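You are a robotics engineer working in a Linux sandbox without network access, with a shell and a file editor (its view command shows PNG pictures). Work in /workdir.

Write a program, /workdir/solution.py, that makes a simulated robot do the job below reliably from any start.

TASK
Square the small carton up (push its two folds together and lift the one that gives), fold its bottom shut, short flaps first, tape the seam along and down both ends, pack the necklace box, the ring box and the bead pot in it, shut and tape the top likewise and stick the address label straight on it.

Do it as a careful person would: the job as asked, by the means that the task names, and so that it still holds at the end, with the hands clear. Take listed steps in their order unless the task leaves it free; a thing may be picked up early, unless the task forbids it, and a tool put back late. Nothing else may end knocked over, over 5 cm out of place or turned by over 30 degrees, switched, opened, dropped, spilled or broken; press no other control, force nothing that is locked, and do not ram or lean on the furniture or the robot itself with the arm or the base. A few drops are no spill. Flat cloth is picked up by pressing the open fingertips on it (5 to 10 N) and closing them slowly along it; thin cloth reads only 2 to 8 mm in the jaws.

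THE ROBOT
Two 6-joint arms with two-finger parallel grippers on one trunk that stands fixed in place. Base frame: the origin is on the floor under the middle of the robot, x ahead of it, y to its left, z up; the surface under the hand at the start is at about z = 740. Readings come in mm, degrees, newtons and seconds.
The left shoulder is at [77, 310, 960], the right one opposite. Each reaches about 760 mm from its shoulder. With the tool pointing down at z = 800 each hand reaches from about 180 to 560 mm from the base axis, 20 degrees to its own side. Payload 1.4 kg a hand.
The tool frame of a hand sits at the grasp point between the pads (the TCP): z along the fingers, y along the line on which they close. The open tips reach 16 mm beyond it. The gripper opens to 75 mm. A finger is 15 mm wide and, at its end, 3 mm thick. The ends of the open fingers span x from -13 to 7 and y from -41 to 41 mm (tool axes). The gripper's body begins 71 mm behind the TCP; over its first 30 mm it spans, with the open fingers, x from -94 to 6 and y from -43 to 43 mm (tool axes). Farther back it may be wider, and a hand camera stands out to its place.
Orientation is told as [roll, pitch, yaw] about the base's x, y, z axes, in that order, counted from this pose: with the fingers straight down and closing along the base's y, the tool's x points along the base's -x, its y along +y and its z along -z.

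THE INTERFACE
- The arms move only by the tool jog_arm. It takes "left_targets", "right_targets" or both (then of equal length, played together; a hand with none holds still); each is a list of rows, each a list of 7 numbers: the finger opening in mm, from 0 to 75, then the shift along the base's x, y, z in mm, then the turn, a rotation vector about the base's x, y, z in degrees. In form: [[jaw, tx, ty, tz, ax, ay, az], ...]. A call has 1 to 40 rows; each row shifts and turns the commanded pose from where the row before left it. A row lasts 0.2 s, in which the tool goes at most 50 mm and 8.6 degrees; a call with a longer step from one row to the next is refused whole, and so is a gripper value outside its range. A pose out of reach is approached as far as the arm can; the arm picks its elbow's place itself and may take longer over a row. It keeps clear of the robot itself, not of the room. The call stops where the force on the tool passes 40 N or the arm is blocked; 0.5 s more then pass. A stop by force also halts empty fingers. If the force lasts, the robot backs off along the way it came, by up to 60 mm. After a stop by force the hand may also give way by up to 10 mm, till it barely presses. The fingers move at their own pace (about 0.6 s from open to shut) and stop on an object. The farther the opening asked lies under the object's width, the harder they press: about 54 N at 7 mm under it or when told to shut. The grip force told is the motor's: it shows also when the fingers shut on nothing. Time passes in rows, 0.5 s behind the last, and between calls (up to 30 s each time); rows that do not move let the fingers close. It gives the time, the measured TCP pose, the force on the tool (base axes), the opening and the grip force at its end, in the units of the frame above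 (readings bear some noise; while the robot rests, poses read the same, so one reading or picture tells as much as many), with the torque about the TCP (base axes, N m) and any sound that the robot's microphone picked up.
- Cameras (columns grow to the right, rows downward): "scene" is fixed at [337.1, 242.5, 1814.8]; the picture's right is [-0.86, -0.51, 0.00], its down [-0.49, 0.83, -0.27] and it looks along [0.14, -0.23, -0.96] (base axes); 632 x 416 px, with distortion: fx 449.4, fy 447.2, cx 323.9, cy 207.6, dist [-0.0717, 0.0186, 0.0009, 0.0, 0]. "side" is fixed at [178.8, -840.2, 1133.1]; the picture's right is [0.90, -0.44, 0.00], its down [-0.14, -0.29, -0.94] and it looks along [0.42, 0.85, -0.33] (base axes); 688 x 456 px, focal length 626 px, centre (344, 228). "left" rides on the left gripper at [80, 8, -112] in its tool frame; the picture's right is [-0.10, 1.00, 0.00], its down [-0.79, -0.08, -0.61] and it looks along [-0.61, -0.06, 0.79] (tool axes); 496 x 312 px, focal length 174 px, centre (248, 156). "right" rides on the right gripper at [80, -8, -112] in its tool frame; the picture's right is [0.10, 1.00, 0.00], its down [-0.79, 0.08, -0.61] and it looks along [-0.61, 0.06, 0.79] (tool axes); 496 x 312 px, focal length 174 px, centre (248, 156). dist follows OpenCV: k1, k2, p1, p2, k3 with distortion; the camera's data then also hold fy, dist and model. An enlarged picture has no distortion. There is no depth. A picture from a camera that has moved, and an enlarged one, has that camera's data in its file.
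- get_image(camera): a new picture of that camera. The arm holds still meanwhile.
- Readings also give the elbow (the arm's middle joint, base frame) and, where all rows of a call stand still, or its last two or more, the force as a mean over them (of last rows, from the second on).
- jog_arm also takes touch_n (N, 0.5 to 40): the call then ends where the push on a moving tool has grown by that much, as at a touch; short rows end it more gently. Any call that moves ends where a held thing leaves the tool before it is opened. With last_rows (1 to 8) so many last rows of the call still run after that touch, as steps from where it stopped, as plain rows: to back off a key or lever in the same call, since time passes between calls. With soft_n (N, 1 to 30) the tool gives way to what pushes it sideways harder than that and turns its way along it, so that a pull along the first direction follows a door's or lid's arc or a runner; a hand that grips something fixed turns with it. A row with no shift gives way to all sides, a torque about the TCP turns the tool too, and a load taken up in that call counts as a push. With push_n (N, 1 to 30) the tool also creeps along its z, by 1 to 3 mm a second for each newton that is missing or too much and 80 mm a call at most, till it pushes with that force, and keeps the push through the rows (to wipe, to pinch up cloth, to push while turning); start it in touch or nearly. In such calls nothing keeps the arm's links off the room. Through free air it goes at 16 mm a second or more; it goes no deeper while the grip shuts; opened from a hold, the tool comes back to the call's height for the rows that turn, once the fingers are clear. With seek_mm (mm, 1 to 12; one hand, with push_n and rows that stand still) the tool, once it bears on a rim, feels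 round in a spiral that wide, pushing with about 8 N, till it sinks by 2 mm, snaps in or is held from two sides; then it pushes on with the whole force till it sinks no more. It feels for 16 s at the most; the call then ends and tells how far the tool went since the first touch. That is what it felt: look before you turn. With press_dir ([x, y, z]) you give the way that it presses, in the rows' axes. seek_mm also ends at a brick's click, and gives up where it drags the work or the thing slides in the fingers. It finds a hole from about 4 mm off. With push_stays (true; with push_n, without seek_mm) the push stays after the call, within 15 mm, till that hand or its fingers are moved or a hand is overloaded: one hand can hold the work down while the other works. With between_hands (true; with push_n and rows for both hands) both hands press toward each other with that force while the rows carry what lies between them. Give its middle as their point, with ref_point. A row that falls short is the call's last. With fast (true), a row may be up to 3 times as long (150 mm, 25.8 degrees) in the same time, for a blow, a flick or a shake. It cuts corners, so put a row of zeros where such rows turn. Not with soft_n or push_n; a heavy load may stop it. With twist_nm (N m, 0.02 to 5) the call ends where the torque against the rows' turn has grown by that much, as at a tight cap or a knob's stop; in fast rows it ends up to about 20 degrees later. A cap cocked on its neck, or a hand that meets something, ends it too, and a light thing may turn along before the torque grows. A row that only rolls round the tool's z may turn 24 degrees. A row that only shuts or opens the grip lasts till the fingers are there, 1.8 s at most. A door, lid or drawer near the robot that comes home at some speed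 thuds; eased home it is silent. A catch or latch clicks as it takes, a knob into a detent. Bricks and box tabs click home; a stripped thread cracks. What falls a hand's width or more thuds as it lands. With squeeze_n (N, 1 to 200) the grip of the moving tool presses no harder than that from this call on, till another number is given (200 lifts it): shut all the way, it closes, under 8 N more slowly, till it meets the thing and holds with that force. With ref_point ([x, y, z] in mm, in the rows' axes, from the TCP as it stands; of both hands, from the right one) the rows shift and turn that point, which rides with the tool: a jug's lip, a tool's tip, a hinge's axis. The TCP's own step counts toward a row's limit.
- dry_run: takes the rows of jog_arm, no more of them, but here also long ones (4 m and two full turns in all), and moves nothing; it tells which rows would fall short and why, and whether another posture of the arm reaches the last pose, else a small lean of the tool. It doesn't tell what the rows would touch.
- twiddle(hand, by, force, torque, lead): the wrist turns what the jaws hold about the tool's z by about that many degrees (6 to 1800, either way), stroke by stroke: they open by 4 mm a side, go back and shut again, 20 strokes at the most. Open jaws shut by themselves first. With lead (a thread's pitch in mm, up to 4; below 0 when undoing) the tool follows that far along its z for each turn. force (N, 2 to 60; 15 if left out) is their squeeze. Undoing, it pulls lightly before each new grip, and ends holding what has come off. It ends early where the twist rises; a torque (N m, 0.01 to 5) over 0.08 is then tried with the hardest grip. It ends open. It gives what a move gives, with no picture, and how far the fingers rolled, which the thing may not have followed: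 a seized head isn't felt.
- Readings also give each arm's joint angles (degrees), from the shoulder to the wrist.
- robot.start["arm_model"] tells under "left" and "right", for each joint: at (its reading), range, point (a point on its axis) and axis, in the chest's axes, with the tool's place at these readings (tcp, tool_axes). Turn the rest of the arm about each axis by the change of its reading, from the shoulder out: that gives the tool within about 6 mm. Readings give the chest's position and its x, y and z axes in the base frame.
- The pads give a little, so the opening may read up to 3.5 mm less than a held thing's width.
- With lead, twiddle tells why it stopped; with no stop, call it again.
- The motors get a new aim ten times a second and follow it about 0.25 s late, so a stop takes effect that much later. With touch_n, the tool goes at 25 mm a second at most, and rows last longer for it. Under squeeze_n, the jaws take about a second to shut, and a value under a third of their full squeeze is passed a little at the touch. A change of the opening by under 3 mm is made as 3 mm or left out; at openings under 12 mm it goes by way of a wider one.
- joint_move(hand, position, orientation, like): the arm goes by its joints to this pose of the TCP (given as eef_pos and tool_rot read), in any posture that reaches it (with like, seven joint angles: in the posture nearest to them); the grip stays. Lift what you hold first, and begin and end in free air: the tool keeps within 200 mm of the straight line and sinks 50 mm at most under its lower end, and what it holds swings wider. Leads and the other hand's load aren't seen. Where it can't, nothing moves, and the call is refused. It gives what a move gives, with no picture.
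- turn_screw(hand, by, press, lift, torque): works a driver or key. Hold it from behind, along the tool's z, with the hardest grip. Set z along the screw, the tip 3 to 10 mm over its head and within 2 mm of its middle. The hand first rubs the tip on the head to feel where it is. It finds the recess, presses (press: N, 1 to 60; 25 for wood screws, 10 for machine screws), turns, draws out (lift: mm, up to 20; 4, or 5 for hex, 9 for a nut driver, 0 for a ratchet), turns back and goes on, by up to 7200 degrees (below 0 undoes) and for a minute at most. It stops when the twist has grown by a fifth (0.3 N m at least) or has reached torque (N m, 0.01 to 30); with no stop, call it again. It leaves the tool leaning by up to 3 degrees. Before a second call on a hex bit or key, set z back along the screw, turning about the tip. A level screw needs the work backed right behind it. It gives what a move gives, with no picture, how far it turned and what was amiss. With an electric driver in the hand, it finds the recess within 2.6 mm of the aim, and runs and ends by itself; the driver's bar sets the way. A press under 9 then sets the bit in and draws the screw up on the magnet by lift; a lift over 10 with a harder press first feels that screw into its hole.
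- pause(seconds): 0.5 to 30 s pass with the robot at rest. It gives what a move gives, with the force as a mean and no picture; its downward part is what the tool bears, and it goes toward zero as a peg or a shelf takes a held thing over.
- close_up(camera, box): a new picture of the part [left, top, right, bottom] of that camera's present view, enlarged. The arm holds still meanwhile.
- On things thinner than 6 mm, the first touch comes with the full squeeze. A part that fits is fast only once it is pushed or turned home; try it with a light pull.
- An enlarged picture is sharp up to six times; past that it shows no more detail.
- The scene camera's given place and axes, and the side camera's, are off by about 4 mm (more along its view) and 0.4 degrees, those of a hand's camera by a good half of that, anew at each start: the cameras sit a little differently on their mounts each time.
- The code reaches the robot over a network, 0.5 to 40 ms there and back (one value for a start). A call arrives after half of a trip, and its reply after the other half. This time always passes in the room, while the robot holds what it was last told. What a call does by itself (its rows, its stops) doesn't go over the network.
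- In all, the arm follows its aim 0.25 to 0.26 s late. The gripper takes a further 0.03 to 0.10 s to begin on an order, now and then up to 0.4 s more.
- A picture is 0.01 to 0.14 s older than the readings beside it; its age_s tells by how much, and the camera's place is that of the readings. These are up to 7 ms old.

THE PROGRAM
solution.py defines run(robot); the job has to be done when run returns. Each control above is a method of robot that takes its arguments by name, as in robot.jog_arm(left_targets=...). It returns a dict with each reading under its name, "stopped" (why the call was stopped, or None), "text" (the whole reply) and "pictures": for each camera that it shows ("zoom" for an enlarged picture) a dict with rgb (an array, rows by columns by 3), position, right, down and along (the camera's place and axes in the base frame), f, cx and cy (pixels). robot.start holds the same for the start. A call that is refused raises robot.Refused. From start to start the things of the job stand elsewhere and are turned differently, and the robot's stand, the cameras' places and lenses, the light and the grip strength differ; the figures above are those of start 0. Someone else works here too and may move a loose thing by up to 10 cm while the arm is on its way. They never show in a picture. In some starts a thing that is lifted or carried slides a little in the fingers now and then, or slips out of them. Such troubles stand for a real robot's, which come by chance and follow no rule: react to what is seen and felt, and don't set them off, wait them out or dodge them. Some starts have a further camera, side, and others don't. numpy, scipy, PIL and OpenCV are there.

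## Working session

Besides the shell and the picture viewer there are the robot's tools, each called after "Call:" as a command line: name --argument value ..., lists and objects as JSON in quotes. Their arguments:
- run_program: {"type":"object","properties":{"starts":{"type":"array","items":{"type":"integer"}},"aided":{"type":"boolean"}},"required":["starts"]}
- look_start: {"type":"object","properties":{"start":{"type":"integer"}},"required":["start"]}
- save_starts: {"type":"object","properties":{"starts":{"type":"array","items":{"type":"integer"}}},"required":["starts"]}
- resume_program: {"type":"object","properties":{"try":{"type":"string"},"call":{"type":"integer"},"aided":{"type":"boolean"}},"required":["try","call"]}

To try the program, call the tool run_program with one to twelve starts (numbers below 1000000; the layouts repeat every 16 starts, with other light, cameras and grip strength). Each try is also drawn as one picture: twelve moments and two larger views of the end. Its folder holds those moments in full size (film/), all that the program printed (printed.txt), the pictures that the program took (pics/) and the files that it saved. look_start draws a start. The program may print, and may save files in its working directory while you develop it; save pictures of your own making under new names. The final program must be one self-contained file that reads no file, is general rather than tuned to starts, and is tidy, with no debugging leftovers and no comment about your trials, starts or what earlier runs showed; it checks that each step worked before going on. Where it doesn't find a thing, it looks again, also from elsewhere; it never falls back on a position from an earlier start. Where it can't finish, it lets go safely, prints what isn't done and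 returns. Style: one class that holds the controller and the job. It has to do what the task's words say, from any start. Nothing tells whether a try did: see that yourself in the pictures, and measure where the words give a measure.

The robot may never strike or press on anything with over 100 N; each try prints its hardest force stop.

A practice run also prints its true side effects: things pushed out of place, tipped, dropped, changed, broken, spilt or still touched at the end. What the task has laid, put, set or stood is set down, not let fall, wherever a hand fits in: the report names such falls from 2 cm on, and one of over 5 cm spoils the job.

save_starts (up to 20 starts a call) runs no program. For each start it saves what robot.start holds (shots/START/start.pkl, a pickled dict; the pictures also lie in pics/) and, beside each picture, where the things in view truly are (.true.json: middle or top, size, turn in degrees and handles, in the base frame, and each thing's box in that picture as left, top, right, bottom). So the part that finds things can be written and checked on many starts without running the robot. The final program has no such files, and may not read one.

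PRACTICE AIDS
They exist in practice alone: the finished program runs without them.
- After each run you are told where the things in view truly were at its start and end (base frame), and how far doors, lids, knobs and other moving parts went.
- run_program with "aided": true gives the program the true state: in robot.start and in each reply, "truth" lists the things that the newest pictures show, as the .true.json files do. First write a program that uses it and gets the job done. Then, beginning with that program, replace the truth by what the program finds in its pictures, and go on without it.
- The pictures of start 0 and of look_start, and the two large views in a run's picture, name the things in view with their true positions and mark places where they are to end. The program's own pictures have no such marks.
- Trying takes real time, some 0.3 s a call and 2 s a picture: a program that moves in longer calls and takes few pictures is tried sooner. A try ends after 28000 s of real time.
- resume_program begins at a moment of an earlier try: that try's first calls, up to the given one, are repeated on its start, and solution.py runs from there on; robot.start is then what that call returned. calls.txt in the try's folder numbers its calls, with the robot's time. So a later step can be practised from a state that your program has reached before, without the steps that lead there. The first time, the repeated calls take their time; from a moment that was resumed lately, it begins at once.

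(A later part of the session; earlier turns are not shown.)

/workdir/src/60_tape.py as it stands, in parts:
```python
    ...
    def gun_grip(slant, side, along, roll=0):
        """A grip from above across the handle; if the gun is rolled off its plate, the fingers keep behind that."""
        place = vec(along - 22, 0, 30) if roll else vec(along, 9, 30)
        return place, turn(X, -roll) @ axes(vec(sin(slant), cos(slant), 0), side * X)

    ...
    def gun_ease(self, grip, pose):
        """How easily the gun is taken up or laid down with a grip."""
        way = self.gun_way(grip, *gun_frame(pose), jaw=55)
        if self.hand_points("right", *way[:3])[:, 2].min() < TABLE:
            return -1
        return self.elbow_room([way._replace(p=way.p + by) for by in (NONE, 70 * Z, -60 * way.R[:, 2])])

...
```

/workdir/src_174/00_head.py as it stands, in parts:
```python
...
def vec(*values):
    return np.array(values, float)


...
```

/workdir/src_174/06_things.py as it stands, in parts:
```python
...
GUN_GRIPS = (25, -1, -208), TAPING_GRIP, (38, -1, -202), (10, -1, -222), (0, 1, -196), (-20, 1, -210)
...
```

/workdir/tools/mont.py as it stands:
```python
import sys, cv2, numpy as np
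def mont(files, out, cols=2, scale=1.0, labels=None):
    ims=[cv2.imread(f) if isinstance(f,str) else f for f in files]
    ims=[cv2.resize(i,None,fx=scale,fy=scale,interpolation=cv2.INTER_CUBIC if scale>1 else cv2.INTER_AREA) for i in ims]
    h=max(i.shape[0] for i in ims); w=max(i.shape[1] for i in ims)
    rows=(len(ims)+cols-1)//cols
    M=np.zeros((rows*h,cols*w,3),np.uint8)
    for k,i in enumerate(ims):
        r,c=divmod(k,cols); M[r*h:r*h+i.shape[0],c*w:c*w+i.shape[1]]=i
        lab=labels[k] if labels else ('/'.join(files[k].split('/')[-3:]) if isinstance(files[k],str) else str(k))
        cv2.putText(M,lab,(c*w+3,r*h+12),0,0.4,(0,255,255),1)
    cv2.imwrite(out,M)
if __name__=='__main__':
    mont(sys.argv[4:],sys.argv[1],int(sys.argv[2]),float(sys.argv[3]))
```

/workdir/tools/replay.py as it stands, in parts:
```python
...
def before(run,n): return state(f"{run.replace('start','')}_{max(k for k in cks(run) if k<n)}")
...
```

Call:
run_program --starts '[139,151,152,153,154,155,156,157,158,159,160,161]' --aided false

```text
start 139: the program ran to its end; ended at 1360 s after 694 calls; force stops 1, the hardest at 40 N; side effects: none; picture: runs/175_start139/film.png
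truly, at the start (base frame, mm): necklace box middle [412.0, 84.0, 753.0], turned 177.0 degrees; small carton inside top [379.0, -292.0, 813.0], turned -63.0 degrees; ring box middle [364.0, -50.0, 758.0], turned 149.0 degrees; bead pot middle [404.0, 209.0, 767.0], turned 14.0 degrees; address label middle [556.0, 36.0, 815.0], turned -127.0 degrees; small carton left bottom flap middle [332.0, -282.0, 748.0], turned to 0.0 degrees (shut 90.0, open 0.0); small carton front bottom flap middle [342.0, -310.0, 742.0], turned to 0.0 degrees (shut 90.0, open 0.0); small carton left wall middle [405.0, -245.0, 748.0], turned to 2.0 degrees (shut 90.0, open 0.0); small carton back bottom flap middle [405.0, -435.0, 751.0], turned to 0.0 degrees (shut 90.0, open 0.0); small carton back wall middle [482.0, -396.0, 751.0], turned to 178.0 degrees (shut 90.0, open 0.0); small carton left top flap middle [479.0, -208.0, 748.0], turned to 0.0 degrees (shut 90.0, open 0.0); small carton right bottom flap middle [422.0, -460.0, 744.0], turned to -0.0 degrees (shut 90.0, open 0.0); small carton front top flap middle [496.0, -233.0, 742.0], turned to 0.0 degrees (shut 90.0, open 0.0); small carton back top flap middle [559.0, -358.0, 751.0], turned to 0.0 degrees (shut 90.0, open 0.0); red tape gun middle [498.0, -563.0, 769.0], turned 5.0 degrees
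truly, at the end (base frame, mm): small carton middle [485.0, -47.0, 792.0], turned -37.0 degrees; necklace box middle [460.0, -74.0, 760.0], turned 148.0 degrees; small carton inside top [442.0, -105.0, 748.0], turned -37.0 degrees; ring box middle [462.0, -148.0, 765.0], turned 143.0 degrees; bead pot middle [417.0, -120.0, 773.0], turned 28.0 degrees; address label middle [463.0, -75.0, 845.0], turned -127.0 degrees; red tape gun middle [489.0, -561.0, 769.0], turned 5.0 degrees
truly, parts that move: small carton left bottom flap turns from 90 (shut) to 0 (open) degrees: 0 at the start, 0 to 136.8 on the way, 89.7 at the end; small carton front bottom flap turns from 90 (shut) to 0 (open) degrees: 0 at the start, -0.5 to 90.3 on the way, 90 at the end; small carton left wall turns from 90 (shut) to 0 (open) degrees: 2 at the start, 2 to 135 on the way, 89.2 at the end; small carton back bottom flap turns from 90 (shut) to 0 (open) degrees: 0 at the start, -31.8 to 90.3 on the way, 90 at the end; small carton back wall turns from 90 (shut) to 0 (open) degrees: 178 at the start, 45 to 178 on the way, 90.8 at the end; small carton left top flap turns from 90 (shut) to 0 (open) degrees: 0 at the start, -2.2 to 132 on the way, 90 at the end; small carton right bottom flap turns from 90 (shut) to 0 (open) degrees: -0 at the start, -0 to 135.2 on the way, 89.7 at the end; small carton front top flap turns from 90 (shut) to 0 (open) degrees: 0 at the start, -21.3 to 90.3 on the way, 90.3 at the end
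trouble: an arm was stopped (stopped in row 17 (right hand): the force on the tool passed its limit at 40 N (the readings are from after the stop); the commanded pose is now the measured one)
The carton is packed, taped and labelled.

start 151: the program ran to its end; ended at 1432 s after 708 calls; force stops 0; side effects: none; picture: runs/175_start151/film.png
truly, at the start (base frame, mm): small carton middle [447.0, -38.0, 742.0], turned 1.0 degrees; necklace box middle [479.0, 248.0, 753.0], turned 76.0 degrees; small carton inside top [447.0, -83.0, 813.0], turned 1.0 degrees; ring box middle [379.0, 146.0, 758.0], turned -175.0 degrees; bead pot middle [358.0, 219.0, 767.0], turned -178.0 degrees; address label middle [604.0, 238.0, 815.0], turned -122.0 degrees; small carton left bottom flap middle [418.0, -121.0, 748.0], turned to 0.0 degrees (shut 90.0, open 0.0); small carton left wall middle [416.0, -39.0, 748.0], turned to 2.0 degrees (shut 90.0, open 0.0); small carton left top flap middle [415.0, 44.0, 748.0], turned to 0.0 degrees (shut 90.0, open 0.0); small carton front bottom flap middle [448.0, -124.0, 742.0], turned to 0.0 degrees (shut 90.0, open 0.0); small carton front top flap middle [445.0, 48.0, 742.0], turned to 0.0 degrees (shut 90.0, open 0.0); small carton back top flap middle [585.0, 51.0, 751.0], turned to 0.0 degrees (shut 90.0, open 0.0); label feeder middle [636.0, 217.0, 777.0], turned -122.0 degrees; small carton back bottom flap middle [588.0, -122.0, 751.0], turned to 0.0 degrees (shut 90.0, open 0.0); small carton back wall middle [586.0, -35.0, 751.0], turned to 178.0 degrees (shut 90.0, open 0.0); small carton right bottom flap middle [618.0, -117.0, 744.0], turned to -0.0 degrees (shut 90.0, open 0.0)
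truly, at the end (base frame, mm): small carton middle [488.0, -53.0, 792.0], turned -37.0 degrees; necklace box middle [461.0, -81.0, 760.0], turned 146.0 degrees; small carton inside top [445.0, -111.0, 748.0], turned -37.0 degrees; ring box middle [464.0, -153.0, 765.0], turned 143.0 degrees; bead pot middle [423.0, -125.0, 773.0], turned -2.0 degrees; address label middle [467.0, -82.0, 845.0], turned -126.0 degrees; red tape gun middle [484.0, -469.0, 769.0], turned 6.0 degrees
truly, parts that move: small carton left bottom flap turns from 90 (shut) to 0 (open) degrees: 0 at the start, 0 to 136 on the way, 89.7 at the end; small carton left wall turns from 90 (shut) to 0 (open) degrees: 2 at the start, 2 to 135 on the way, 89.1 at the end; small carton left top flap turns from 90 (shut) to 0 (open) degrees: 0 at the start, -1.6 to 132.5 on the way, 89.9 at the end; small carton front bottom flap turns from 90 (shut) to 0 (open) degrees: 0 at the start, -1.2 to 90.3 on the way, 90 at the end; small carton front top flap turns from 90 (shut) to 0 (open) degrees: 0 at the start, -21.2 to 90.3 on the way, 90.3 at the end; small carton back top flap turns from 90 (shut) to 0 (open) degrees: 0 at the start, -0.7 to 90.3 on the way, 90.2 at the end; small carton back bottom flap turns from 90 (shut) to 0 (open) degrees: 0 at the start, -17.4 to 90.3 on the way, 90 at the end; small carton back wall turns from 90 (shut) to 0 (open) degrees: 178 at the start, 45 to 178 on the way, 90.9 at the end
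trouble: the right hand is caught on something
trouble: the right hand is caught on something
The carton is packed, taped and labelled.

start 152: the program ran to its end; ended at 1327 s after 659 calls; force stops 0; side effects: none; picture: runs/175_start152/film.png
truly, at the start (base frame, mm): small carton middle [475.0, -180.0, 742.0], turned -90.0 degrees; necklace box middle [443.0, 192.0, 753.0], turned -17.0 degrees; small carton inside top [430.0, -180.0, 813.0], turned -90.0 degrees; ring box middle [603.0, -40.0, 758.0], turned 40.0 degrees; bead pot middle [419.0, 3.0, 767.0], turned -1.0 degrees; address label middle [588.0, 80.0, 815.0], turned -90.0 degrees; small carton left bottom flap middle [393.0, -150.0, 748.0], turned to 0.0 degrees (shut 90.0, open 0.0); small carton front bottom flap middle [389.0, -180.0, 742.0], turned to 0.0 degrees (shut 90.0, open 0.0); small carton left wall middle [475.0, -150.0, 748.0], turned to 2.0 degrees (shut 90.0, open 0.0); small carton back bottom flap middle [389.0, -320.0, 751.0], turned to 0.0 degrees (shut 90.0, open 0.0); small carton right bottom flap middle [392.0, -350.0, 744.0], turned to -0.0 degrees (shut 90.0, open 0.0); small carton back wall middle [475.0, -320.0, 751.0], turned to 178.0 degrees (shut 90.0, open 0.0); small carton left top flap middle [557.0, -150.0, 748.0], turned to 0.0 degrees (shut 90.0, open 0.0); small carton right wall middle [475.0, -350.0, 744.0], turned to 2.0 degrees (shut 90.0, open 0.0); small carton front top flap middle [561.0, -180.0, 742.0], turned to 0.0 degrees (shut 90.0, open 0.0); small carton back top flap middle [561.0, -320.0, 751.0], turned to 0.0 degrees (shut 90.0, open 0.0)
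truly, at the end (base frame, mm): small carton middle [493.0, -49.0, 792.0], turned -37.0 degrees; necklace box middle [468.0, -74.0, 760.0], turned -35.0 degrees; small carton inside top [450.0, -106.0, 748.0], turned -37.0 degrees; ring box middle [465.0, -144.0, 765.0], turned 144.0 degrees; bead pot middle [422.0, -116.0, 773.0], turned 156.0 degrees; address label middle [473.0, -79.0, 845.0], turned -128.0 degrees; red tape gun middle [496.0, -564.0, 769.0], turned 5.0 degrees
truly, parts that move: small carton left bottom flap turns from 90 (shut) to 0 (open) degrees: 0 at the start, 0 to 135.7 on the way, 89.7 at the end; small carton front bottom flap turns from 90 (shut) to 0 (open) degrees: 0 at the start, -1 to 90.3 on the way, 90 at the end; small carton left wall turns from 90 (shut) to 0 (open) degrees: 2 at the start, 2 to 135 on the way, 89.5 at the end; small carton back bottom flap turns from 90 (shut) to 0 (open) degrees: 0 at the start, -18.8 to 90.3 on the way, 90 at the end; small carton right bottom flap turns from 90 (shut) to 0 (open) degrees: -0 at the start, -0 to 123.7 on the way, 89.7 at the end; small carton back wall turns from 90 (shut) to 0 (open) degrees: 178 at the start, 45 to 178 on the way, 90.5 at the end; small carton left top flap turns from 90 (shut) to 0 (open) degrees: 0 at the start, -1.8 to 132.5 on the way, 90 at the end; small carton right wall turns from 90 (shut) to 0 (open) degrees: 2 at the start, 2 to 135 on the way, 89.5 at the end
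The carton is packed, taped and labelled.

start 153: the program ran to its end; ended at 1334 s after 679 calls; force stops 0; side effects: none; picture: runs/175_start153/film.png
truly, at the start (base frame, mm): small carton middle [432.0, -261.0, 742.0], turned -61.0 degrees; necklace box middle [372.0, 102.0, 753.0], turned 171.0 degrees; small carton inside top [393.0, -283.0, 813.0], turned -61.0 degrees; ring box middle [407.0, -34.0, 758.0], turned -20.0 degrees; bead pot middle [523.0, -90.0, 767.0], turned 96.0 degrees; address label middle [583.0, 46.0, 815.0], turned -111.0 degrees; small carton left bottom flap middle [345.0, -275.0, 748.0], turned to 0.0 degrees (shut 90.0, open 0.0); small carton front bottom flap middle [356.0, -303.0, 742.0], turned to 0.0 degrees (shut 90.0, open 0.0); small carton left wall middle [417.0, -235.0, 748.0], turned to 2.0 degrees (shut 90.0, open 0.0); small carton back bottom flap middle [424.0, -425.0, 751.0], turned to 0.0 degrees (shut 90.0, open 0.0); small carton back wall middle [500.0, -383.0, 751.0], turned to 178.0 degrees (shut 90.0, open 0.0); small carton right bottom flap middle [442.0, -450.0, 744.0], turned to -0.0 degrees (shut 90.0, open 0.0); small carton left top flap middle [489.0, -195.0, 748.0], turned to 0.0 degrees (shut 90.0, open 0.0); small carton front top flap middle [507.0, -219.0, 742.0], turned to 0.0 degrees (shut 90.0, open 0.0); small carton right wall middle [514.0, -410.0, 744.0], turned to 2.0 degrees (shut 90.0, open 0.0); small carton back top flap middle [575.0, -341.0, 751.0], turned to 0.0 degrees (shut 90.0, open 0.0)
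truly, at the end (base frame, mm): small carton middle [496.0, -56.0, 792.0], turned -38.0 degrees; necklace box middle [470.0, -82.0, 760.0], turned 147.0 degrees; small carton inside top [452.0, -113.0, 748.0], turned -38.0 degrees; ring box middle [473.0, -156.0, 765.0], turned -37.0 degrees; bead pot middle [425.0, -127.0, 773.0], turned 90.0 degrees; address label middle [471.0, -84.0, 845.0], turned -128.0 degrees; red tape gun middle [449.0, -624.0, 769.0], turned 16.0 degrees
truly, parts that move: small carton left bottom flap turns from 90 (shut) to 0 (open) degrees: 0 at the start, 0 to 135.7 on the way, 89.7 at the end; small carton front bottom flap turns from 90 (shut) to 0 (open) degrees: 0 at the start, -1.2 to 90.3 on the way, 90 at the end; small carton left wall turns from 90 (shut) to 0 (open) degrees: 2 at the start, 2 to 135 on the way, 89.4 at the end; small carton back bottom flap turns from 90 (shut) to 0 (open) degrees: 0 at the start, -20.4 to 90.3 on the way, 90 at the end; small carton back wall turns from 90 (shut) to 0 (open) degrees: 178 at the start, 45 to 178 on the way, 90.6 at the end; small carton right bottom flap turns from 90 (shut) to 0 (open) degrees: -0 at the start, -0 to 125.2 on the way, 89.7 at the end; small carton left top flap turns from 90 (shut) to 0 (open) degrees: 0 at the start, -1.6 to 133.5 on the way, 90 at the end; small carton front top flap turns from 90 (shut) to 0 (open) degrees: 0 at the start, -18.1 to 90.3 on the way, 90.3 at the end
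The carton is packed, taped and labelled.

start 154: the program ran to its end; ended at 1229 s after 646 calls; force stops 0; side effects: none; picture: runs/175_start154/film.png
truly, at the start (base frame, mm): small carton middle [475.0, -180.0, 742.0], turned -90.0 degrees; necklace box middle [601.0, -38.0, 753.0], turned 9.0 degrees; small carton inside top [430.0, -180.0, 813.0], turned -90.0 degrees; ring box middle [441.0, 187.0, 758.0], turned -140.0 degrees; bead pot middle [342.0, 143.0, 767.0], turned -43.0 degrees; address label middle [588.0, 80.0, 815.0], turned -90.0 degrees; small carton front bottom flap middle [389.0, -180.0, 742.0], turned to 0.0 degrees (shut 90.0, open 0.0); small carton left bottom flap middle [393.0, -150.0, 748.0], turned to 0.0 degrees (shut 90.0, open 0.0); small carton back bottom flap middle [389.0, -320.0, 751.0], turned to 0.0 degrees (shut 90.0, open 0.0); small carton left wall middle [475.0, -150.0, 748.0], turned to 2.0 degrees (shut 90.0, open 0.0); small carton back wall middle [475.0, -320.0, 751.0], turned to 178.0 degrees (shut 90.0, open 0.0); small carton left top flap middle [557.0, -150.0, 748.0], turned to 0.0 degrees (shut 90.0, open 0.0); small carton front top flap middle [561.0, -180.0, 742.0], turned to 0.0 degrees (shut 90.0, open 0.0); small carton back top flap middle [561.0, -320.0, 751.0], turned to 0.0 degrees (shut 90.0, open 0.0); label feeder middle [626.0, 80.0, 777.0], turned -90.0 degrees
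truly, at the end (base frame, mm): small carton middle [481.0, -48.0, 792.0], turned -36.0 degrees; necklace box middle [454.0, -75.0, 760.0], turned 147.0 degrees; small carton inside top [440.0, -106.0, 748.0], turned -36.0 degrees; ring box middle [460.0, -147.0, 765.0], turned 144.0 degrees; bead pot middle [414.0, -120.0, 773.0], turned -15.0 degrees; address label middle [459.0, -78.0, 845.0], turned -127.0 degrees; red tape gun middle [493.0, -563.0, 769.0], turned 5.0 degrees
truly, parts that move: small carton front bottom flap turns from 90 (shut) to 0 (open) degrees: 0 at the start, -0.6 to 90.3 on the way, 90 at the end; small carton left bottom flap turns from 90 (shut) to 0 (open) degrees: 0 at the start, 0 to 136.7 on the way, 89.7 at the end; small carton back bottom flap turns from 90 (shut) to 0 (open) degrees: 0 at the start, -19.2 to 90.3 on the way, 90 at the end; small carton left wall turns from 90 (shut) to 0 (open) degrees: 2 at the start, 2 to 135 on the way, 89.6 at the end; small carton back wall turns from 90 (shut) to 0 (open) degrees: 178 at the start, 45 to 178 on the way, 90.4 at the end; small carton left top flap turns from 90 (shut) to 0 (open) degrees: 0 at the start, -1.5 to 132.9 on the way, 90 at the end; small carton front top flap turns from 90 (shut) to 0 (open) degrees: 0 at the start, -19.3 to 90.3 on the way, 90.3 at the end; small carton back top flap turns from 90 (shut) to 0 (open) degrees: 0 at the start, 0 to 90.3 on the way, 90.2 at the end
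The carton is packed, taped and labelled.

start 155: the program ran to its end; ended at 1326 s after 669 calls; force stops 0; side effects: none; picture: runs/175_start155/film.png
truly, at the start (base frame, mm): necklace box middle [412.0, 84.0, 753.0], turned 177.0 degrees; small carton inside top [379.0, -292.0, 813.0], turned -63.0 degrees; ring box middle [364.0, -50.0, 758.0], turned 149.0 degrees; bead pot middle [404.0, 209.0, 767.0], turned 14.0 degrees; address label middle [556.0, 36.0, 815.0], turned -127.0 degrees; small carton left bottom flap middle [332.0, -282.0, 748.0], turned to 0.0 degrees (shut 90.0, open 0.0); small carton left wall middle [405.0, -245.0, 748.0], turned to 2.0 degrees (shut 90.0, open 0.0); small carton front bottom flap middle [342.0, -310.0, 742.0], turned to 0.0 degrees (shut 90.0, open 0.0); small carton left top flap middle [479.0, -208.0, 748.0], turned to 0.0 degrees (shut 90.0, open 0.0); small carton front top flap middle [496.0, -233.0, 742.0], turned to 0.0 degrees (shut 90.0, open 0.0); small carton back bottom flap middle [405.0, -435.0, 751.0], turned to 0.0 degrees (shut 90.0, open 0.0); small carton back wall middle [482.0, -396.0, 751.0], turned to 178.0 degrees (shut 90.0, open 0.0); small carton right bottom flap middle [422.0, -460.0, 744.0], turned to -0.0 degrees (shut 90.0, open 0.0); small carton back top flap middle [559.0, -358.0, 751.0], turned to 0.0 degrees (shut 90.0, open 0.0); red tape gun middle [498.0, -563.0, 769.0], turned 5.0 degrees; label feeder middle [587.0, 13.0, 777.0], turned -127.0 degrees
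truly, at the end (base frame, mm): small carton middle [484.0, -45.0, 792.0], turned -37.0 degrees; necklace box middle [461.0, -74.0, 760.0], turned 147.0 degrees; small carton inside top [441.0, -103.0, 748.0], turned -37.0 degrees; ring box middle [460.0, -142.0, 765.0], turned -37.0 degrees; bead pot middle [415.0, -118.0, 773.0], turned 42.0 degrees; address label middle [461.0, -71.0, 845.0], turned -127.0 degrees; red tape gun middle [493.0, -565.0, 769.0], turned 5.0 degrees
truly, parts that move: small carton left bottom flap turns from 90 (shut) to 0 (open) degrees: 0 at the start, 0 to 134.9 on the way, 89.7 at the end; small carton left wall turns from 90 (shut) to 0 (open) degrees: 2 at the start, 2 to 135 on the way, 89.1 at the end; small carton front bottom flap turns from 90 (shut) to 0 (open) degrees: 0 at the start, -1.2 to 90.3 on the way, 90 at the end; small carton left top flap turns from 90 (shut) to 0 (open) degrees: 0 at the start, -1.5 to 132.2 on the way, 90 at the end; small carton front top flap turns from 90 (shut) to 0 (open) degrees: 0 at the start, -16.4 to 90.3 on the way, 90.3 at the end; small carton back bottom flap turns from 90 (shut) to 0 (open) degrees: 0 at the start, -29.3 to 90.3 on the way, 90 at the end; small carton back wall turns from 90 (shut) to 0 (open) degrees: 178 at the start, 45 to 178 on the way, 90.9 at the end; small carton right bottom flap turns from 90 (shut) to 0 (open) degrees: -0 at the start, -0 to 124.5 on the way, 89.7 at the end
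The carton is packed, taped and labelled.

start 156: the program ran to its end; ended at 1237 s after 624 calls; force stops 0; side effects: none; picture: runs/175_start156/film.png
truly, at the start (base frame, mm): small carton middle [436.0, -63.0, 742.0], turned -106.0 degrees; necklace box middle [336.0, 152.0, 753.0], turned 171.0 degrees; small carton inside top [393.0, -50.0, 813.0], turned -106.0 degrees; ring box middle [367.0, 334.0, 758.0], turned 117.0 degrees; bead pot middle [475.0, 218.0, 767.0], turned -163.0 degrees; address label middle [570.0, 131.0, 815.0], turned -81.0 degrees; small carton front bottom flap middle [353.0, -38.0, 742.0], turned to 0.0 degrees (shut 90.0, open 0.0); small carton left bottom flap middle [365.0, -11.0, 748.0], turned to 0.0 degrees (shut 90.0, open 0.0); small carton back bottom flap middle [313.0, -173.0, 751.0], turned to 0.0 degrees (shut 90.0, open 0.0); small carton right bottom flap middle [309.0, -203.0, 744.0], turned to -0.0 degrees (shut 90.0, open 0.0); small carton left wall middle [444.0, -34.0, 748.0], turned to 2.0 degrees (shut 90.0, open 0.0); small carton back wall middle [396.0, -197.0, 751.0], turned to 178.0 degrees (shut 90.0, open 0.0); small carton left top flap middle [523.0, -57.0, 748.0], turned to 0.0 degrees (shut 90.0, open 0.0); small carton front top flap middle [519.0, -87.0, 742.0], turned to 0.0 degrees (shut 90.0, open 0.0); small carton back top flap middle [479.0, -221.0, 751.0], turned to 0.0 degrees (shut 90.0, open 0.0); label feeder middle [607.0, 137.0, 777.0], turned -81.0 degrees
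truly, at the end (base frame, mm): small carton middle [486.0, -55.0, 792.0], turned -38.0 degrees; necklace box middle [456.0, -79.0, 760.0], turned -34.0 degrees; small carton inside top [442.0, -112.0, 748.0], turned -38.0 degrees; ring box middle [456.0, -152.0, 765.0], turned 53.0 degrees; bead pot middle [414.0, -124.0, 773.0], turned -135.0 degrees; address label middle [464.0, -84.0, 845.0], turned -129.0 degrees; red tape gun middle [441.0, -464.0, 769.0], turned 5.0 degrees
truly, parts that move: small carton front bottom flap turns from 90 (shut) to 0 (open) degrees: 0 at the start, -0.8 to 90.3 on the way, 90 at the end; small carton left bottom flap turns from 90 (shut) to 0 (open) degrees: 0 at the start, 0 to 137.2 on the way, 89.7 at the end; small carton back bottom flap turns from 90 (shut) to 0 (open) degrees: 0 at the start, -23.3 to 90.3 on the way, 90 at the end; small carton right bottom flap turns from 90 (shut) to 0 (open) degrees: -0 at the start, -0 to 122.6 on the way, 89.7 at the end; small carton left wall turns from 90 (shut) to 0 (open) degrees: 2 at the start, 2 to 135 on the way, 89.6 at the end; small carton back wall turns from 90 (shut) to 0 (open) degrees: 178 at the start, 45 to 178 on the way, 90.4 at the end; small carton left top flap turns from 90 (shut) to 0 (open) degrees: 0 at the start, -1.5 to 132.7 on the way, 90 at the end; small carton front top flap turns from 90 (shut) to 0 (open) degrees: 0 at the start, -22.3 to 90.3 on the way, 90.3 at the end
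The carton is packed, taped and labelled.

start 157: the program ran to its end; ended at 1391 s after 707 calls; force stops 0; side effects: none; picture: runs/175_start157/film.png
truly, at the start (base frame, mm): small carton middle [435.0, -177.0, 742.0], turned -27.0 degrees; necklace box middle [490.0, 86.0, 753.0], turned 107.0 degrees; small carton inside top [415.0, -216.0, 813.0], turned -27.0 degrees; ring box middle [362.0, 19.0, 758.0], turned -77.0 degrees; bead pot middle [619.0, -24.0, 767.0], turned -32.0 degrees; address label middle [622.0, 99.0, 815.0], turned -78.0 degrees; small carton left bottom flap middle [371.0, -236.0, 748.0], turned to 0.0 degrees (shut 90.0, open 0.0); small carton left wall middle [408.0, -163.0, 748.0], turned to 2.0 degrees (shut 90.0, open 0.0); small carton front bottom flap middle [396.0, -254.0, 742.0], turned to 0.0 degrees (shut 90.0, open 0.0); small carton left top flap middle [446.0, -90.0, 748.0], turned to 0.0 degrees (shut 90.0, open 0.0); small carton front top flap middle [475.0, -100.0, 742.0], turned to 0.0 degrees (shut 90.0, open 0.0); small carton back bottom flap middle [520.0, -318.0, 751.0], turned to 0.0 degrees (shut 90.0, open 0.0); small carton back wall middle [559.0, -241.0, 751.0], turned to 178.0 degrees (shut 90.0, open 0.0); small carton right bottom flap middle [548.0, -328.0, 744.0], turned to -0.0 degrees (shut 90.0, open 0.0); small carton back top flap middle [599.0, -164.0, 751.0], turned to 0.0 degrees (shut 90.0, open 0.0); red tape gun middle [498.0, -563.0, 769.0], turned 5.0 degrees
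truly, at the end (base frame, mm): small carton middle [481.0, -53.0, 792.0], turned -37.0 degrees; necklace box middle [448.0, -72.0, 760.0], turned 142.0 degrees; small carton inside top [437.0, -110.0, 748.0], turned -37.0 degrees; ring box middle [457.0, -152.0, 765.0], turned -127.0 degrees; bead pot middle [411.0, -121.0, 773.0], turned -17.0 degrees; address label middle [458.0, -81.0, 845.0], turned -129.0 degrees; red tape gun middle [506.0, -573.0, 769.0], turned 7.0 degrees
truly, parts that move: small carton left bottom flap turns from 90 (shut) to 0 (open) degrees: 0 at the start, 0 to 137 on the way, 89.7 at the end; small carton left wall turns from 90 (shut) to 0 (open) degrees: 2 at the start, 2 to 135 on the way, 89.8 at the end; small carton front bottom flap turns from 90 (shut) to 0 (open) degrees: 0 at the start, -1 to 90.3 on the way, 90 at the end; small carton left top flap turns from 90 (shut) to 0 (open) degrees: 0 at the start, -2.8 to 133.2 on the way, 90 at the end; small carton front top flap turns from 90 (shut) to 0 (open) degrees: 0 at the start, -16.7 to 90.3 on the way, 90.3 at the end; small carton back bottom flap turns from 90 (shut) to 0 (open) degrees: 0 at the start, -20.4 to 90.3 on the way, 90 at the end; small carton back wall turns from 90 (shut) to 0 (open) degrees: 178 at the start, 45 to 178 on the way, 90.2 at the end; small carton right bottom flap turns from 90 (shut) to 0 (open) degrees: -0 at the start, -0 to 124.2 on the way, 89.7 at the end
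The carton is packed, taped and labelled.

start 158: the program ran to its end; ended at 1277 s after 651 calls; force stops 0; side effects: none; picture: runs/175_start158/film.png
truly, at the start (base frame, mm): small carton middle [424.0, -192.0, 742.0], turned -79.0 degrees; necklace box middle [420.0, 10.0, 753.0], turned -94.0 degrees; small carton inside top [380.0, -200.0, 813.0], turned -79.0 degrees; ring box middle [277.0, -38.0, 758.0], turned -146.0 degrees; bead pot middle [398.0, 134.0, 767.0], turned 72.0 degrees; address label middle [538.0, 30.0, 815.0], turned -90.0 degrees; small carton left bottom flap middle [337.0, -178.0, 748.0], turned to 0.0 degrees (shut 90.0, open 0.0); small carton front bottom flap middle [339.0, -208.0, 742.0], turned to 0.0 degrees (shut 90.0, open 0.0); small carton left wall middle [418.0, -162.0, 748.0], turned to 2.0 degrees (shut 90.0, open 0.0); small carton back bottom flap middle [365.0, -345.0, 751.0], turned to 0.0 degrees (shut 90.0, open 0.0); small carton back wall middle [450.0, -329.0, 751.0], turned to 178.0 degrees (shut 90.0, open 0.0); small carton left top flap middle [499.0, -147.0, 748.0], turned to 0.0 degrees (shut 90.0, open 0.0); small carton front top flap middle [509.0, -176.0, 742.0], turned to 0.0 degrees (shut 90.0, open 0.0); small carton right bottom flap middle [375.0, -374.0, 744.0], turned to -0.0 degrees (shut 90.0, open 0.0); small carton right wall middle [456.0, -359.0, 744.0], turned to 2.0 degrees (shut 90.0, open 0.0); small carton back top flap middle [535.0, -313.0, 751.0], turned to 0.0 degrees (shut 90.0, open 0.0)
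truly, at the end (base frame, mm): small carton middle [489.0, -50.0, 792.0], turned -37.0 degrees; necklace box middle [459.0, -75.0, 760.0], turned -33.0 degrees; small carton inside top [446.0, -108.0, 748.0], turned -37.0 degrees; ring box middle [465.0, -149.0, 765.0], turned 54.0 degrees; bead pot middle [418.0, -123.0, 773.0], turned -140.0 degrees; address label middle [467.0, -81.0, 845.0], turned -127.0 degrees; red tape gun middle [446.0, -614.0, 769.0], turned 5.0 degrees
truly, parts that move: small carton left bottom flap turns from 90 (shut) to 0 (open) degrees: 0 at the start, 0 to 137 on the way, 89.7 at the end; small carton front bottom flap turns from 90 (shut) to 0 (open) degrees: 0 at the start, 0 to 90.3 on the way, 90 at the end; small carton left wall turns from 90 (shut) to 0 (open) degrees: 2 at the start, 2 to 135 on the way, 89.3 at the end; small carton back bottom flap turns from 90 (shut) to 0 (open) degrees: 0 at the start, -23 to 90.3 on the way, 90 at the end; small carton back wall turns from 90 (shut) to 0 (open) degrees: 178 at the start, 45 to 178 on the way, 90.7 at the end; small carton left top flap turns from 90 (shut) to 0 (open) degrees: 0 at the start, -1.5 to 132.1 on the way, 90 at the end; small carton front top flap turns from 90 (shut) to 0 (open) degrees: 0 at the start, -20 to 90.3 on the way, 90.3 at the end; small carton right bottom flap turns from 90 (shut) to 0 (open) degrees: -0 at the start, -0 to 130.7 on the way, 89.7 at the end
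The carton is packed, taped and labelled.

start 159: the program ran to its end; ended at 1364 s after 710 calls; force stops 1, the hardest at 40 N; side effects: none; picture: runs/175_start159/film.png
truly, at the start (base frame, mm): small carton middle [413.0, -93.0, 742.0], turned -92.0 degrees; necklace box middle [471.0, 102.0, 753.0], turned -90.0 degrees; small carton inside top [369.0, -91.0, 813.0], turned -92.0 degrees; ring box middle [585.0, 39.0, 758.0], turned 108.0 degrees; bead pot middle [316.0, 65.0, 767.0], turned 53.0 degrees; address label middle [586.0, 186.0, 815.0], turned -79.0 degrees; small carton left bottom flap middle [332.0, -60.0, 748.0], turned to 0.0 degrees (shut 90.0, open 0.0); small carton front bottom flap middle [327.0, -90.0, 742.0], turned to 0.0 degrees (shut 90.0, open 0.0); small carton back bottom flap middle [322.0, -229.0, 751.0], turned to 0.0 degrees (shut 90.0, open 0.0); small carton left wall middle [414.0, -62.0, 748.0], turned to 2.0 degrees (shut 90.0, open 0.0); small carton right bottom flap middle [325.0, -260.0, 744.0], turned to -0.0 degrees (shut 90.0, open 0.0); small carton back wall middle [409.0, -232.0, 751.0], turned to 178.0 degrees (shut 90.0, open 0.0); small carton right wall middle [408.0, -263.0, 744.0], turned to 2.0 degrees (shut 90.0, open 0.0); small carton left top flap middle [497.0, -65.0, 748.0], turned to 0.0 degrees (shut 90.0, open 0.0); small carton front top flap middle [500.0, -96.0, 742.0], turned to 0.0 degrees (shut 90.0, open 0.0); small carton back top flap middle [495.0, -235.0, 751.0], turned to 0.0 degrees (shut 90.0, open 0.0)
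truly, at the end (base frame, mm): small carton middle [494.0, -53.0, 792.0], turned -38.0 degrees; necklace box middle [468.0, -80.0, 760.0], turned -36.0 degrees; small carton inside top [451.0, -110.0, 748.0], turned -38.0 degrees; ring box middle [467.0, -153.0, 765.0], turned 53.0 degrees; bead pot middle [424.0, -124.0, 773.0], turned 71.0 degrees; address label middle [474.0, -83.0, 845.0], turned -130.0 degrees; red tape gun middle [485.0, -470.0, 769.0], turned 6.0 degrees
truly, parts that move: small carton left bottom flap turns from 90 (shut) to 0 (open) degrees: 0 at the start, 0 to 136.2 on the way, 89.7 at the end; small carton front bottom flap turns from 90 (shut) to 0 (open) degrees: 0 at the start, -1.4 to 90.3 on the way, 90 at the end; small carton back bottom flap turns from 90 (shut) to 0 (open) degrees: 0 at the start, -22.8 to 90.3 on the way, 90 at the end; small carton left wall turns from 90 (shut) to 0 (open) degrees: 2 at the start, 2 to 135 on the way, 89.6 at the end; small carton right bottom flap turns from 90 (shut) to 0 (open) degrees: -0 at the start, -0.1 to 124.6 on the way, 89.7 at the end; small carton back wall turns from 90 (shut) to 0 (open) degrees: 178 at the start, 45 to 178 on the way, 90.4 at the end; small carton right wall turns from 90 (shut) to 0 (open) degrees: 2 at the start, 2 to 135 on the way, 89.6 at the end; small carton left top flap turns from 90 (shut) to 0 (open) degrees: 0 at the start, -1.4 to 133.2 on the way, 90 at the end
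trouble: there is no way to move the ring box
trouble: an arm was stopped (stopped in row 18 (right hand): the force on the tool passed its limit at 40 N (the readings are from after the stop); the commanded pose is now the measured one)
The carton is packed, taped and labelled.

start 160: the program ran to its end; ended at 1335 s after 667 calls; force stops 0; side effects: none; picture: runs/175_start160/film.png
truly, at the start (base frame, mm): small carton middle [552.0, -164.0, 742.0], turned -96.0 degrees; necklace box middle [378.0, 56.0, 753.0], turned 81.0 degrees; small carton inside top [508.0, -159.0, 813.0], turned -96.0 degrees; ring box middle [292.0, 49.0, 758.0], turned 53.0 degrees; bead pot middle [315.0, 266.0, 767.0], turned 86.0 degrees; address label middle [554.0, 98.0, 815.0], turned -69.0 degrees; small carton front bottom flap middle [466.0, -155.0, 742.0], turned to 0.0 degrees (shut 90.0, open 0.0); small carton left bottom flap middle [473.0, -125.0, 748.0], turned to 0.0 degrees (shut 90.0, open 0.0); small carton back bottom flap middle [451.0, -294.0, 751.0], turned to 0.0 degrees (shut 90.0, open 0.0); small carton left wall middle [555.0, -134.0, 748.0], turned to 2.0 degrees (shut 90.0, open 0.0); small carton back wall middle [537.0, -303.0, 751.0], turned to 178.0 degrees (shut 90.0, open 0.0); small carton left top flap middle [637.0, -143.0, 748.0], turned to 0.0 degrees (shut 90.0, open 0.0); small carton front top flap middle [638.0, -174.0, 742.0], turned to 0.0 degrees (shut 90.0, open 0.0); small carton back top flap middle [623.0, -313.0, 751.0], turned to 0.0 degrees (shut 90.0, open 0.0); red tape gun middle [449.0, -513.0, 769.0], turned 5.0 degrees; label feeder middle [589.0, 111.0, 777.0], turned -69.0 degrees
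truly, at the end (base frame, mm): small carton middle [496.0, -56.0, 792.0], turned -39.0 degrees; necklace box middle [469.0, -79.0, 760.0], turned -38.0 degrees; small carton inside top [451.0, -112.0, 748.0], turned -39.0 degrees; ring box middle [470.0, -154.0, 765.0], turned -129.0 degrees; bead pot middle [423.0, -123.0, 773.0], turned 104.0 degrees; address label middle [472.0, -85.0, 845.0], turned -128.0 degrees; red tape gun middle [448.0, -518.0, 769.0], turned 5.0 degrees
truly, parts that move: small carton front bottom flap turns from 90 (shut) to 0 (open) degrees: 0 at the start, 0 to 90.3 on the way, 90 at the end; small carton left bottom flap turns from 90 (shut) to 0 (open) degrees: 0 at the start, 0 to 137.6 on the way, 89.7 at the end; small carton back bottom flap turns from 90 (shut) to 0 (open) degrees: 0 at the start, -18.6 to 90.3 on the way, 90 at the end; small carton left wall turns from 90 (shut) to 0 (open) degrees: 2 at the start, 2 to 135 on the way, 89.6 at the end; small carton back wall turns from 90 (shut) to 0 (open) degrees: 178 at the start, 45 to 178 on the way, 90.4 at the end; small carton left top flap turns from 90 (shut) to 0 (open) degrees: 0 at the start, -1.6 to 132.8 on the way, 90 at the end; small carton front top flap turns from 90 (shut) to 0 (open) degrees: 0 at the start, -19 to 90.3 on the way, 90.3 at the end; small carton back top flap turns from 90 (shut) to 0 (open) degrees: 0 at the start, 0 to 90.3 on the way, 90.2 at the end
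The carton is packed, taped and labelled.

start 161: the program ran to its end; ended at 1554 s after 839 calls; force stops 0; side effects: none; picture: runs/175_start161/film.png
truly, at the start (base frame, mm): small carton middle [483.0, -184.0, 742.0], turned -76.0 degrees; necklace box middle [617.0, 108.0, 753.0], turned 135.0 degrees; small carton inside top [440.0, -195.0, 813.0], turned -76.0 degrees; ring box middle [410.0, -26.0, 758.0], turned -113.0 degrees; bead pot middle [414.0, 57.0, 767.0], turned -9.0 degrees; address label middle [680.0, -91.0, 815.0], turned -58.0 degrees; small carton front bottom flap middle [399.0, -205.0, 742.0], turned to 0.0 degrees (shut 90.0, open 0.0); small carton left bottom flap middle [396.0, -175.0, 748.0], turned to 0.0 degrees (shut 90.0, open 0.0); small carton back bottom flap middle [434.0, -341.0, 751.0], turned to 0.0 degrees (shut 90.0, open 0.0); small carton right bottom flap middle [445.0, -369.0, 744.0], turned to -0.0 degrees (shut 90.0, open 0.0); small carton left wall middle [476.0, -155.0, 748.0], turned to 2.0 degrees (shut 90.0, open 0.0); small carton back wall middle [517.0, -319.0, 751.0], turned to 178.0 degrees (shut 90.0, open 0.0); small carton right wall middle [525.0, -349.0, 744.0], turned to 2.0 degrees (shut 90.0, open 0.0); small carton left top flap middle [556.0, -134.0, 748.0], turned to 0.0 degrees (shut 90.0, open 0.0); small carton front top flap middle [567.0, -163.0, 742.0], turned to 0.0 degrees (shut 90.0, open 0.0); small carton back top flap middle [601.0, -298.0, 751.0], turned to 0.0 degrees (shut 90.0, open 0.0)
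truly, at the end (base frame, mm): small carton middle [498.0, -153.0, 792.0], turned -54.0 degrees; necklace box middle [465.0, -170.0, 760.0], turned -51.0 degrees; small carton inside top [440.0, -195.0, 748.0], turned -54.0 degrees; ring box middle [443.0, -238.0, 765.0], turned -145.0 degrees; bead pot middle [408.0, -198.0, 773.0], turned 5.0 degrees; address label middle [471.0, -177.0, 845.0], turned -143.0 degrees; small carton back wall middle [382.0, -238.0, 792.0], turned to 90.5 degrees (shut 90.0, open 0.0); small carton back top flap middle [411.0, -217.0, 843.0], turned to 90.2 degrees (shut 90.0, open 0.0); small carton right top flap middle [478.0, -249.0, 839.0], turned to 90.0 degrees (shut 90.0, open 0.0); small carton right wall middle [499.0, -278.0, 792.0], turned to 89.5 degrees (shut 90.0, open 0.0); red tape gun middle [563.0, -627.0, 769.0], turned 4.0 degrees
truly, parts that move: small carton front bottom flap turns from 90 (shut) to 0 (open) degrees: 0 at the start, -0.4 to 90.3 on the way, 90 at the end; small carton left bottom flap turns from 90 (shut) to 0 (open) degrees: 0 at the start, 0 to 134.8 on the way, 89.7 at the end; small carton back bottom flap turns from 90 (shut) to 0 (open) degrees: 0 at the start, -18.8 to 90.3 on the way, 90 at the end; small carton right bottom flap turns from 90 (shut) to 0 (open) degrees: -0 at the start, -0 to 128 on the way, 89.7 at the end; small carton left wall turns from 90 (shut) to 0 (open) degrees: 2 at the start, 2 to 135 on the way, 89.5 at the end; small carton back wall turns from 90 (shut) to 0 (open) degrees: 178 at the start, 45 to 178 on the way, 90.5 at the end; small carton right wall turns from 90 (shut) to 0 (open) degrees: 2 at the start, 2 to 135 on the way, 89.5 at the end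; small carton left top flap turns from 90 (shut) to 0 (open) degrees: 0 at the start, -1.5 to 132.4 on the way, 90 at the end
trouble: the tape gun has been moved
trouble: the label isn't in the hand
trouble: the tape gun has been moved
trouble: the tape gun has been moved
trouble: the tape gun has been moved
trouble: the tape gun has been moved
trouble: the tape gun has been moved
trouble: the tape gun has been moved
trouble: the tape gun has been moved
trouble: the tape gun has been moved
The carton is packed, taped and labelled.
```

```bash
cd /workdir; for s in 161 151 159 139; do echo == $s; grep -nE -B4 -A2 "TROUBLE" runs/175_start$s/log.txt | grep -v "t#" | cut -c1-260 | head -48; done
```

```text
== 161
212-confirm 0
213-   m#530 0.04 [ 445 -111  -36    0   -2   85   85   38   38   90]  wall None bot None None None None top None None None None
214-STEP #531 1054s tape the top
215-seen tape gun [ 544.  -616.5   26.5    0.     0. ] 0.02
216:TROUBLE #534 the tape gun has been moved ['tape:1979', 'tape_seam:1935', 'lift_gun:1761', 'pick:1097', 'way:1758']
217-   m#541 0.04 [ 445 -111  -36    0   -1   85   85   38   38   90]  wall None bot None None None None top None None None None
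218-STEP #542 1081s lay the tape gun ready
--
309-STEP #666 1269s stick the label on
310-axle 1 6.55
311-confirm 0
312-   m#677 0.03 [ 438 -193  -54    0   -1   90   90   90   90   90]  wall None bot None None None None top None None None None
313:TROUBLE #689 the label isn't in the hand ['stick_label:2091']
314-   m#695 0.03 [ 437 -193  -54    0   -1   90   90   90   90   90]  wall None bot None None None None top None None None None
315-STEP #696 1336s stick the label on
--
318-label [ 2.1 -2.4  1.3] 0.01
319-   m#737 0.07 [ 435 -193  -53    0   -1   90   90   90   90   90]  wall None bot None None None None top None None None None
320-STEP #738 1417s put the tape gun back
321-seen tape gun [ 549.8 -617.9   25.8    0.     0. ] 0.07
322:TROUBLE #740 the tape gun has been moved ['move_gun:1901', 'lift_gun:1761', 'pick:1097', 'way:1758']
323-   m#746 0.07 [ 436 -192  -54    0    0   90   90   90   90   90]  wall None bot None None None None top None None None None
324-STEP #747 1433s put the tape gun back
325-seen tape gun [ 549.5 -618.8   25.6    0.     0. ] 0.08
326:TROUBLE #750 the tape gun has been moved ['move_gun:1901', 'lift_gun:1761', 'pick:1097', 'way:1758']
327-   m#756 0.07 [ 436 -192  -54    0    1   90   90   90   90   90]  wall None bot None None None None top None None None None
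328-STEP #757 1446s put the tape gun back
329-seen tape gun [ 551.5 -618.    25.6    0.     0. ] 0.08
330:TROUBLE #760 the tape gun has been moved ['move_gun:1901', 'lift_gun:1761', 'pick:1097', 'way:1758']
331-   m#766 0.07 [ 437 -191  -53    0    0   90   90   90   90   90]  wall None bot None None None None top None None None None
332-STEP #767 1460s put the tape gun back
333-seen tape gun [ 551.9 -618.6   25.5    0.     0. ] 0.08
334:TROUBLE #770 the tape gun has been moved ['move_gun:1901', 'lift_gun:1761', 'pick:1097', 'way:1758']
335-   m#776 0.07 [ 436 -192  -54    0   -1   90   90   90   90   90]  wall None bot None None None None top None None None None
336-STEP #777 1473s put the tape gun back
337-seen tape gun [ 554.8 -618.5   25.5    0.     0. ] 0.12
338:TROUBLE #780 the tape gun has been moved ['move_gun:1901', 'lift_gun:1761', 'pick:1097', 'way:1758']
339-   m#786 0.07 [ 436 -192  -53    0   -2   90   90   90   90   90]  wall None bot None None None None top None None None None
340-STEP #787 1486s put the tape gun back
341-seen tape gun [ 547.5 -619.1   25.7    0.     0. ] 0.07
342:TROUBLE #790 the tape gun has been moved ['move_gun:1901', 'lift_gun:1761', 'pick:1097', 'way:1758']
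343-   m#796 0.07 [ 436 -192  -54    0    0   90   90   90   90   90]  wall None bot None None None None top None None None None
344-STEP #797 1500s put the tape gun back
345-seen tape gun [ 547.5 -618.7   25.7    0.     0. ] 0.06
346:TROUBLE #800 the tape gun has been moved ['move_gun:1901', 'lift_gun:1761', 'pick:1097', 'way:1758']
347-   m#806 0.07 [ 436 -192  -54    0    1   90   90   90   90   90]  wall None bot None None None None top None None None None
348-STEP #807 1513s put the tape gun back
349-seen tape gun [ 553.8 -618.3   25.7    0.     0. ] 0.1
== 151
48-STEP #188 441s tape the bottom
49-seen tape gun [ 493.6 -564.    27.3    0.     0. ] 0.04
50-seen tape gun [ 493.6 -563.7   27.2    0.     0. ] 0.04
52:TROUBLE #200 the right hand is caught on something ['tape:1979', 'tape_seam:1936', 'carry_gun:1798', 'travel:742']
53:TROUBLE #205 the right hand is caught on something ['back_off:2199', 'lay_gun:1803', 'carry_gun:1798', 'travel:742']
55-   m#217 0.05 [ 438 -107  -38    0   -2   85   85   38   38    0]  wall None bot None None None None top None None None None
== 159
11-seen bead pot [309.5  70.5 -17.6   0. ] 0.18
13-seen ring box [578.8  42.7  17.8   0. ] 0.08
14-seen ring box [608.1 -31.9  14.3   0. ] 0.09
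15:TROUBLE #87 there is no way to move the ring box ['square_up:1309', 'make_room:1291', 'clear_away:1199', 'shift:1143', 'pick:1097', 'plan:1139']
16-STEP #93 162s square the carton up
17-seen necklace box [464.8 104.8 -90.9   0. ] 0.02
--
25-confirm 0
26-flat 331.4
27-span 23 314.52
28-   !#148 stopped in row 18 (right hand): the force on the tool passed its limit at 40 N (the readings are from after the stop); the commanded pose is now the measured one
29:TROUBLE #148 an arm was stopped (stopped in row 18 (right hand): the force on the tool passed its limit at 40 N (the readings are from after the stop); the commanded pose is now the measured one) ['square_up:1330', 'bend_over:1357', 'move:2275', 'move:615',
30-   m#159 0.03 [ 470 -145  -75   90   36    0    0    0    0    0]  wall None bot None None None None top None None None None
31-STEP #160 287s square the carton up
== 139
18-confirm 0
19-flat 332.86
20-span 23 316.67
21-   !#116 stopped in row 17 (right hand): the force on the tool passed its limit at 40 N (the readings are from after the stop); the commanded pose is now the measured one
22:TROUBLE #116 an arm was stopped (stopped in row 17 (right hand): the force on the tool passed its limit at 40 N (the readings are from after the stop); the commanded pose is now the measured one) ['square_up:1330', 'bend_over:1357', 'move:2275', 'move:615',
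23-   m#127 0.04 [ 443 -211  -75   90   42    0    0    0    0    0]  wall None bot None None None None top None None None None
24-STEP #128 240s square the carton up
```

```bash
cd /workdir && grep -n "tape gun" runs/175_start161/log.txt | cut -c1-150 | grep -v TROUBLE | head -50; tail -12 runs/175_start161/log.txt | cut -c1-200; sed -n 48,62p runs/175_start151/log.txt | cut -c1-220; python3 - <<'E'
exec(open('/workdir/tools/replay.py').read())
np.set_printoptions(precision=1,suppress=True,linewidth=200)
c=before('175_start161',740); print(c.poses['tape gun'],c.gun_home,c.skew['right'])
for p in (c.poses['tape gun'],vec(549.8,-617.9,25.8,0,0),c.gun_home):
    print(p,[round(float(c.gun_ease(c.gun_grip(*s),p)),1) for s in GUN_GRIPS])
E
```

```text
3:STEP #44 87s lay the tape gun ready
4:seen tape gun [ 553.4 -603.8    6.1    0.     0. ] 0.05
5:seen tape gun [ 553.2 -606.1    5.8    0.     0. ] 0.05
6:seen tape gun [ 551.5 -605.2    5.8    0.     0. ] 0.05
7:      t#55 took tape gun 21.8 49.8
66:seen tape gun [ 537.5 -611.3   25.4    0.     0. ] 0.02
67:seen tape gun [ 537.  -612.3   25.4    0.     0. ] 0.01
68:      t#245 took tape gun 21.8 50.2
215:seen tape gun [ 544.  -616.5   26.5    0.     0. ] 0.02
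218:STEP #542 1081s lay the tape gun ready
221:STEP #550 1098s lay the tape gun ready
222:seen tape gun [ 509.4 -426.   -21.1    0.     0. ] 0.06
223:seen tape gun [ 514.6 -427.   -20.8    0.     0. ] 0.03
224:      t#559 took tape gun 21.8 50.3
229:seen tape gun [ 535.5 -612.1   24.6    0.     0. ] 0.02
230:seen tape gun [ 535.  -612.1   24.7    0.     0. ] 0.02
231:      t#580 took tape gun 21.8 50.4
320:STEP #738 1417s put the tape gun back
321:seen tape gun [ 549.8 -617.9   25.8    0.     0. ] 0.07
324:STEP #747 1433s put the tape gun back
325:seen tape gun [ 549.5 -618.8   25.6    0.     0. ] 0.08
328:STEP #757 1446s put the tape gun back
329:seen tape gun [ 551.5 -618.    25.6    0.     0. ] 0.08
332:STEP #767 1460s put the tape gun back
333:seen tape gun [ 551.9 -618.6   25.5    0.     0. ] 0.08
336:STEP #777 1473s put the tape gun back
337:seen tape gun [ 554.8 -618.5   25.5    0.     0. ] 0.12
340:STEP #787 1486s put the tape gun back
341:seen tape gun [ 547.5 -619.1   25.7    0.     0. ] 0.07
344:STEP #797 1500s put the tape gun back
345:seen tape gun [ 547.5 -618.7   25.7    0.     0. ] 0.06
348:STEP #807 1513s put the tape gun back
349:seen tape gun [ 553.8 -618.3   25.7    0.     0. ] 0.1
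352:STEP #817 1526s put the tape gun back
353:seen tape gun [ 545.5 -618.8   25.6    0.     0. ] 0.06
354:seen tape gun [ 545.5 -619.    25.6    0.     0. ] 0.08
355:      t#828 took tape gun 21.8 50.3
TROUBLE #810 the tape gun has been moved ['move_gun:1901', 'lift_gun:1761', 'pick:1097', 'way:1758']
   m#816 0.07 [ 436 -192  -53    0   -1   90   90   90   90   90]  wall None bot None None None None top None None None None
STEP #817 1526s put the tape gun back
seen tape gun [ 545.5 -618.8   25.6    0.     0. ] 0.06
seen tape gun [ 545.5 -619.    25.6    0.     0. ] 0.08
      t#828 took tape gun 21.8 50.3
via blocked
      t#in hand [-1.  13.3 -2.1 -1.7  1.9  6.7] 0.04 [ -2.1 -36.3   7.9]
SLID [-1.  13.3  0.   0.   0.   6.7] 0.04
   m#838 0.07 [ 436 -192  -53    0   -2   90   90   90   90   90]  wall None bot None None None None top None None None None
STEP #839 1554s None
END cpu 122.43
STEP #188 441s tape the bottom
seen tape gun [ 493.6 -564.    27.3    0.     0. ] 0.04
seen tape gun [ 493.6 -563.7   27.2    0.     0. ] 0.04
      t#198 took tape gun 21.8 50.9
TROUBLE #200 the right hand is caught on something ['tape:1979', 'tape_seam:1936', 'carry_gun:1798', 'travel:742']
TROUBLE #205 the right hand is caught on something ['back_off:2199', 'lay_gun:1803', 'carry_gun:1798', 'travel:742']
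      t#in hand [-33.8 -72.9   8.7  -6.1  -3.2  34.7] 0.34 [ 30.  -61.5 -21.8]
   m#217 0.05 [ 438 -107  -38    0   -2   85   85   38   38    0]  wall None bot None None None None top None None None None
moved tape gun [ 572.3 -536.8   28.1    0.     0. ] 0.11
STEP #218 508s lay the tape gun ready
seen tape gun [ 566.7 -542.    28.1    0.     0. ] 0.06
seen tape gun [ 566.8 -544.    27.8    0.     0. ] 0.05
seen tape gun [ 571.6 -539.1   28.3    0.     0. ] 0.06
      t#230 took tape gun 21.8 50.6
      t#in hand [-11.1   5.3   1.1  -2.2   1.6   5.6] 0.04 [  9.6 -24.9   4. ]
[ 535.5 -612.1   24.6    0.     0. ] [ 553.2 -606.1    5.8    0.     0. ] [ 0.  -0.1  1.   1.9 -1.7  0.6 10.9 -1.6  2.2  2.8 -0.8 -0.5]
[ 535.5 -612.1   24.6    0.     0. ] [-2.0, 7.1, 9.4, -6.5, -6.5, -7.0]
[ 549.8 -617.9   25.8    0.     0. ] [-6.5, -6.5, -0.5, -6.5, -6.5, -6.5]
[ 553.2 -606.1    5.8    0.     0. ] [14.1, -12.2, 23.2, -6.5, -14.7, -21.4]
```

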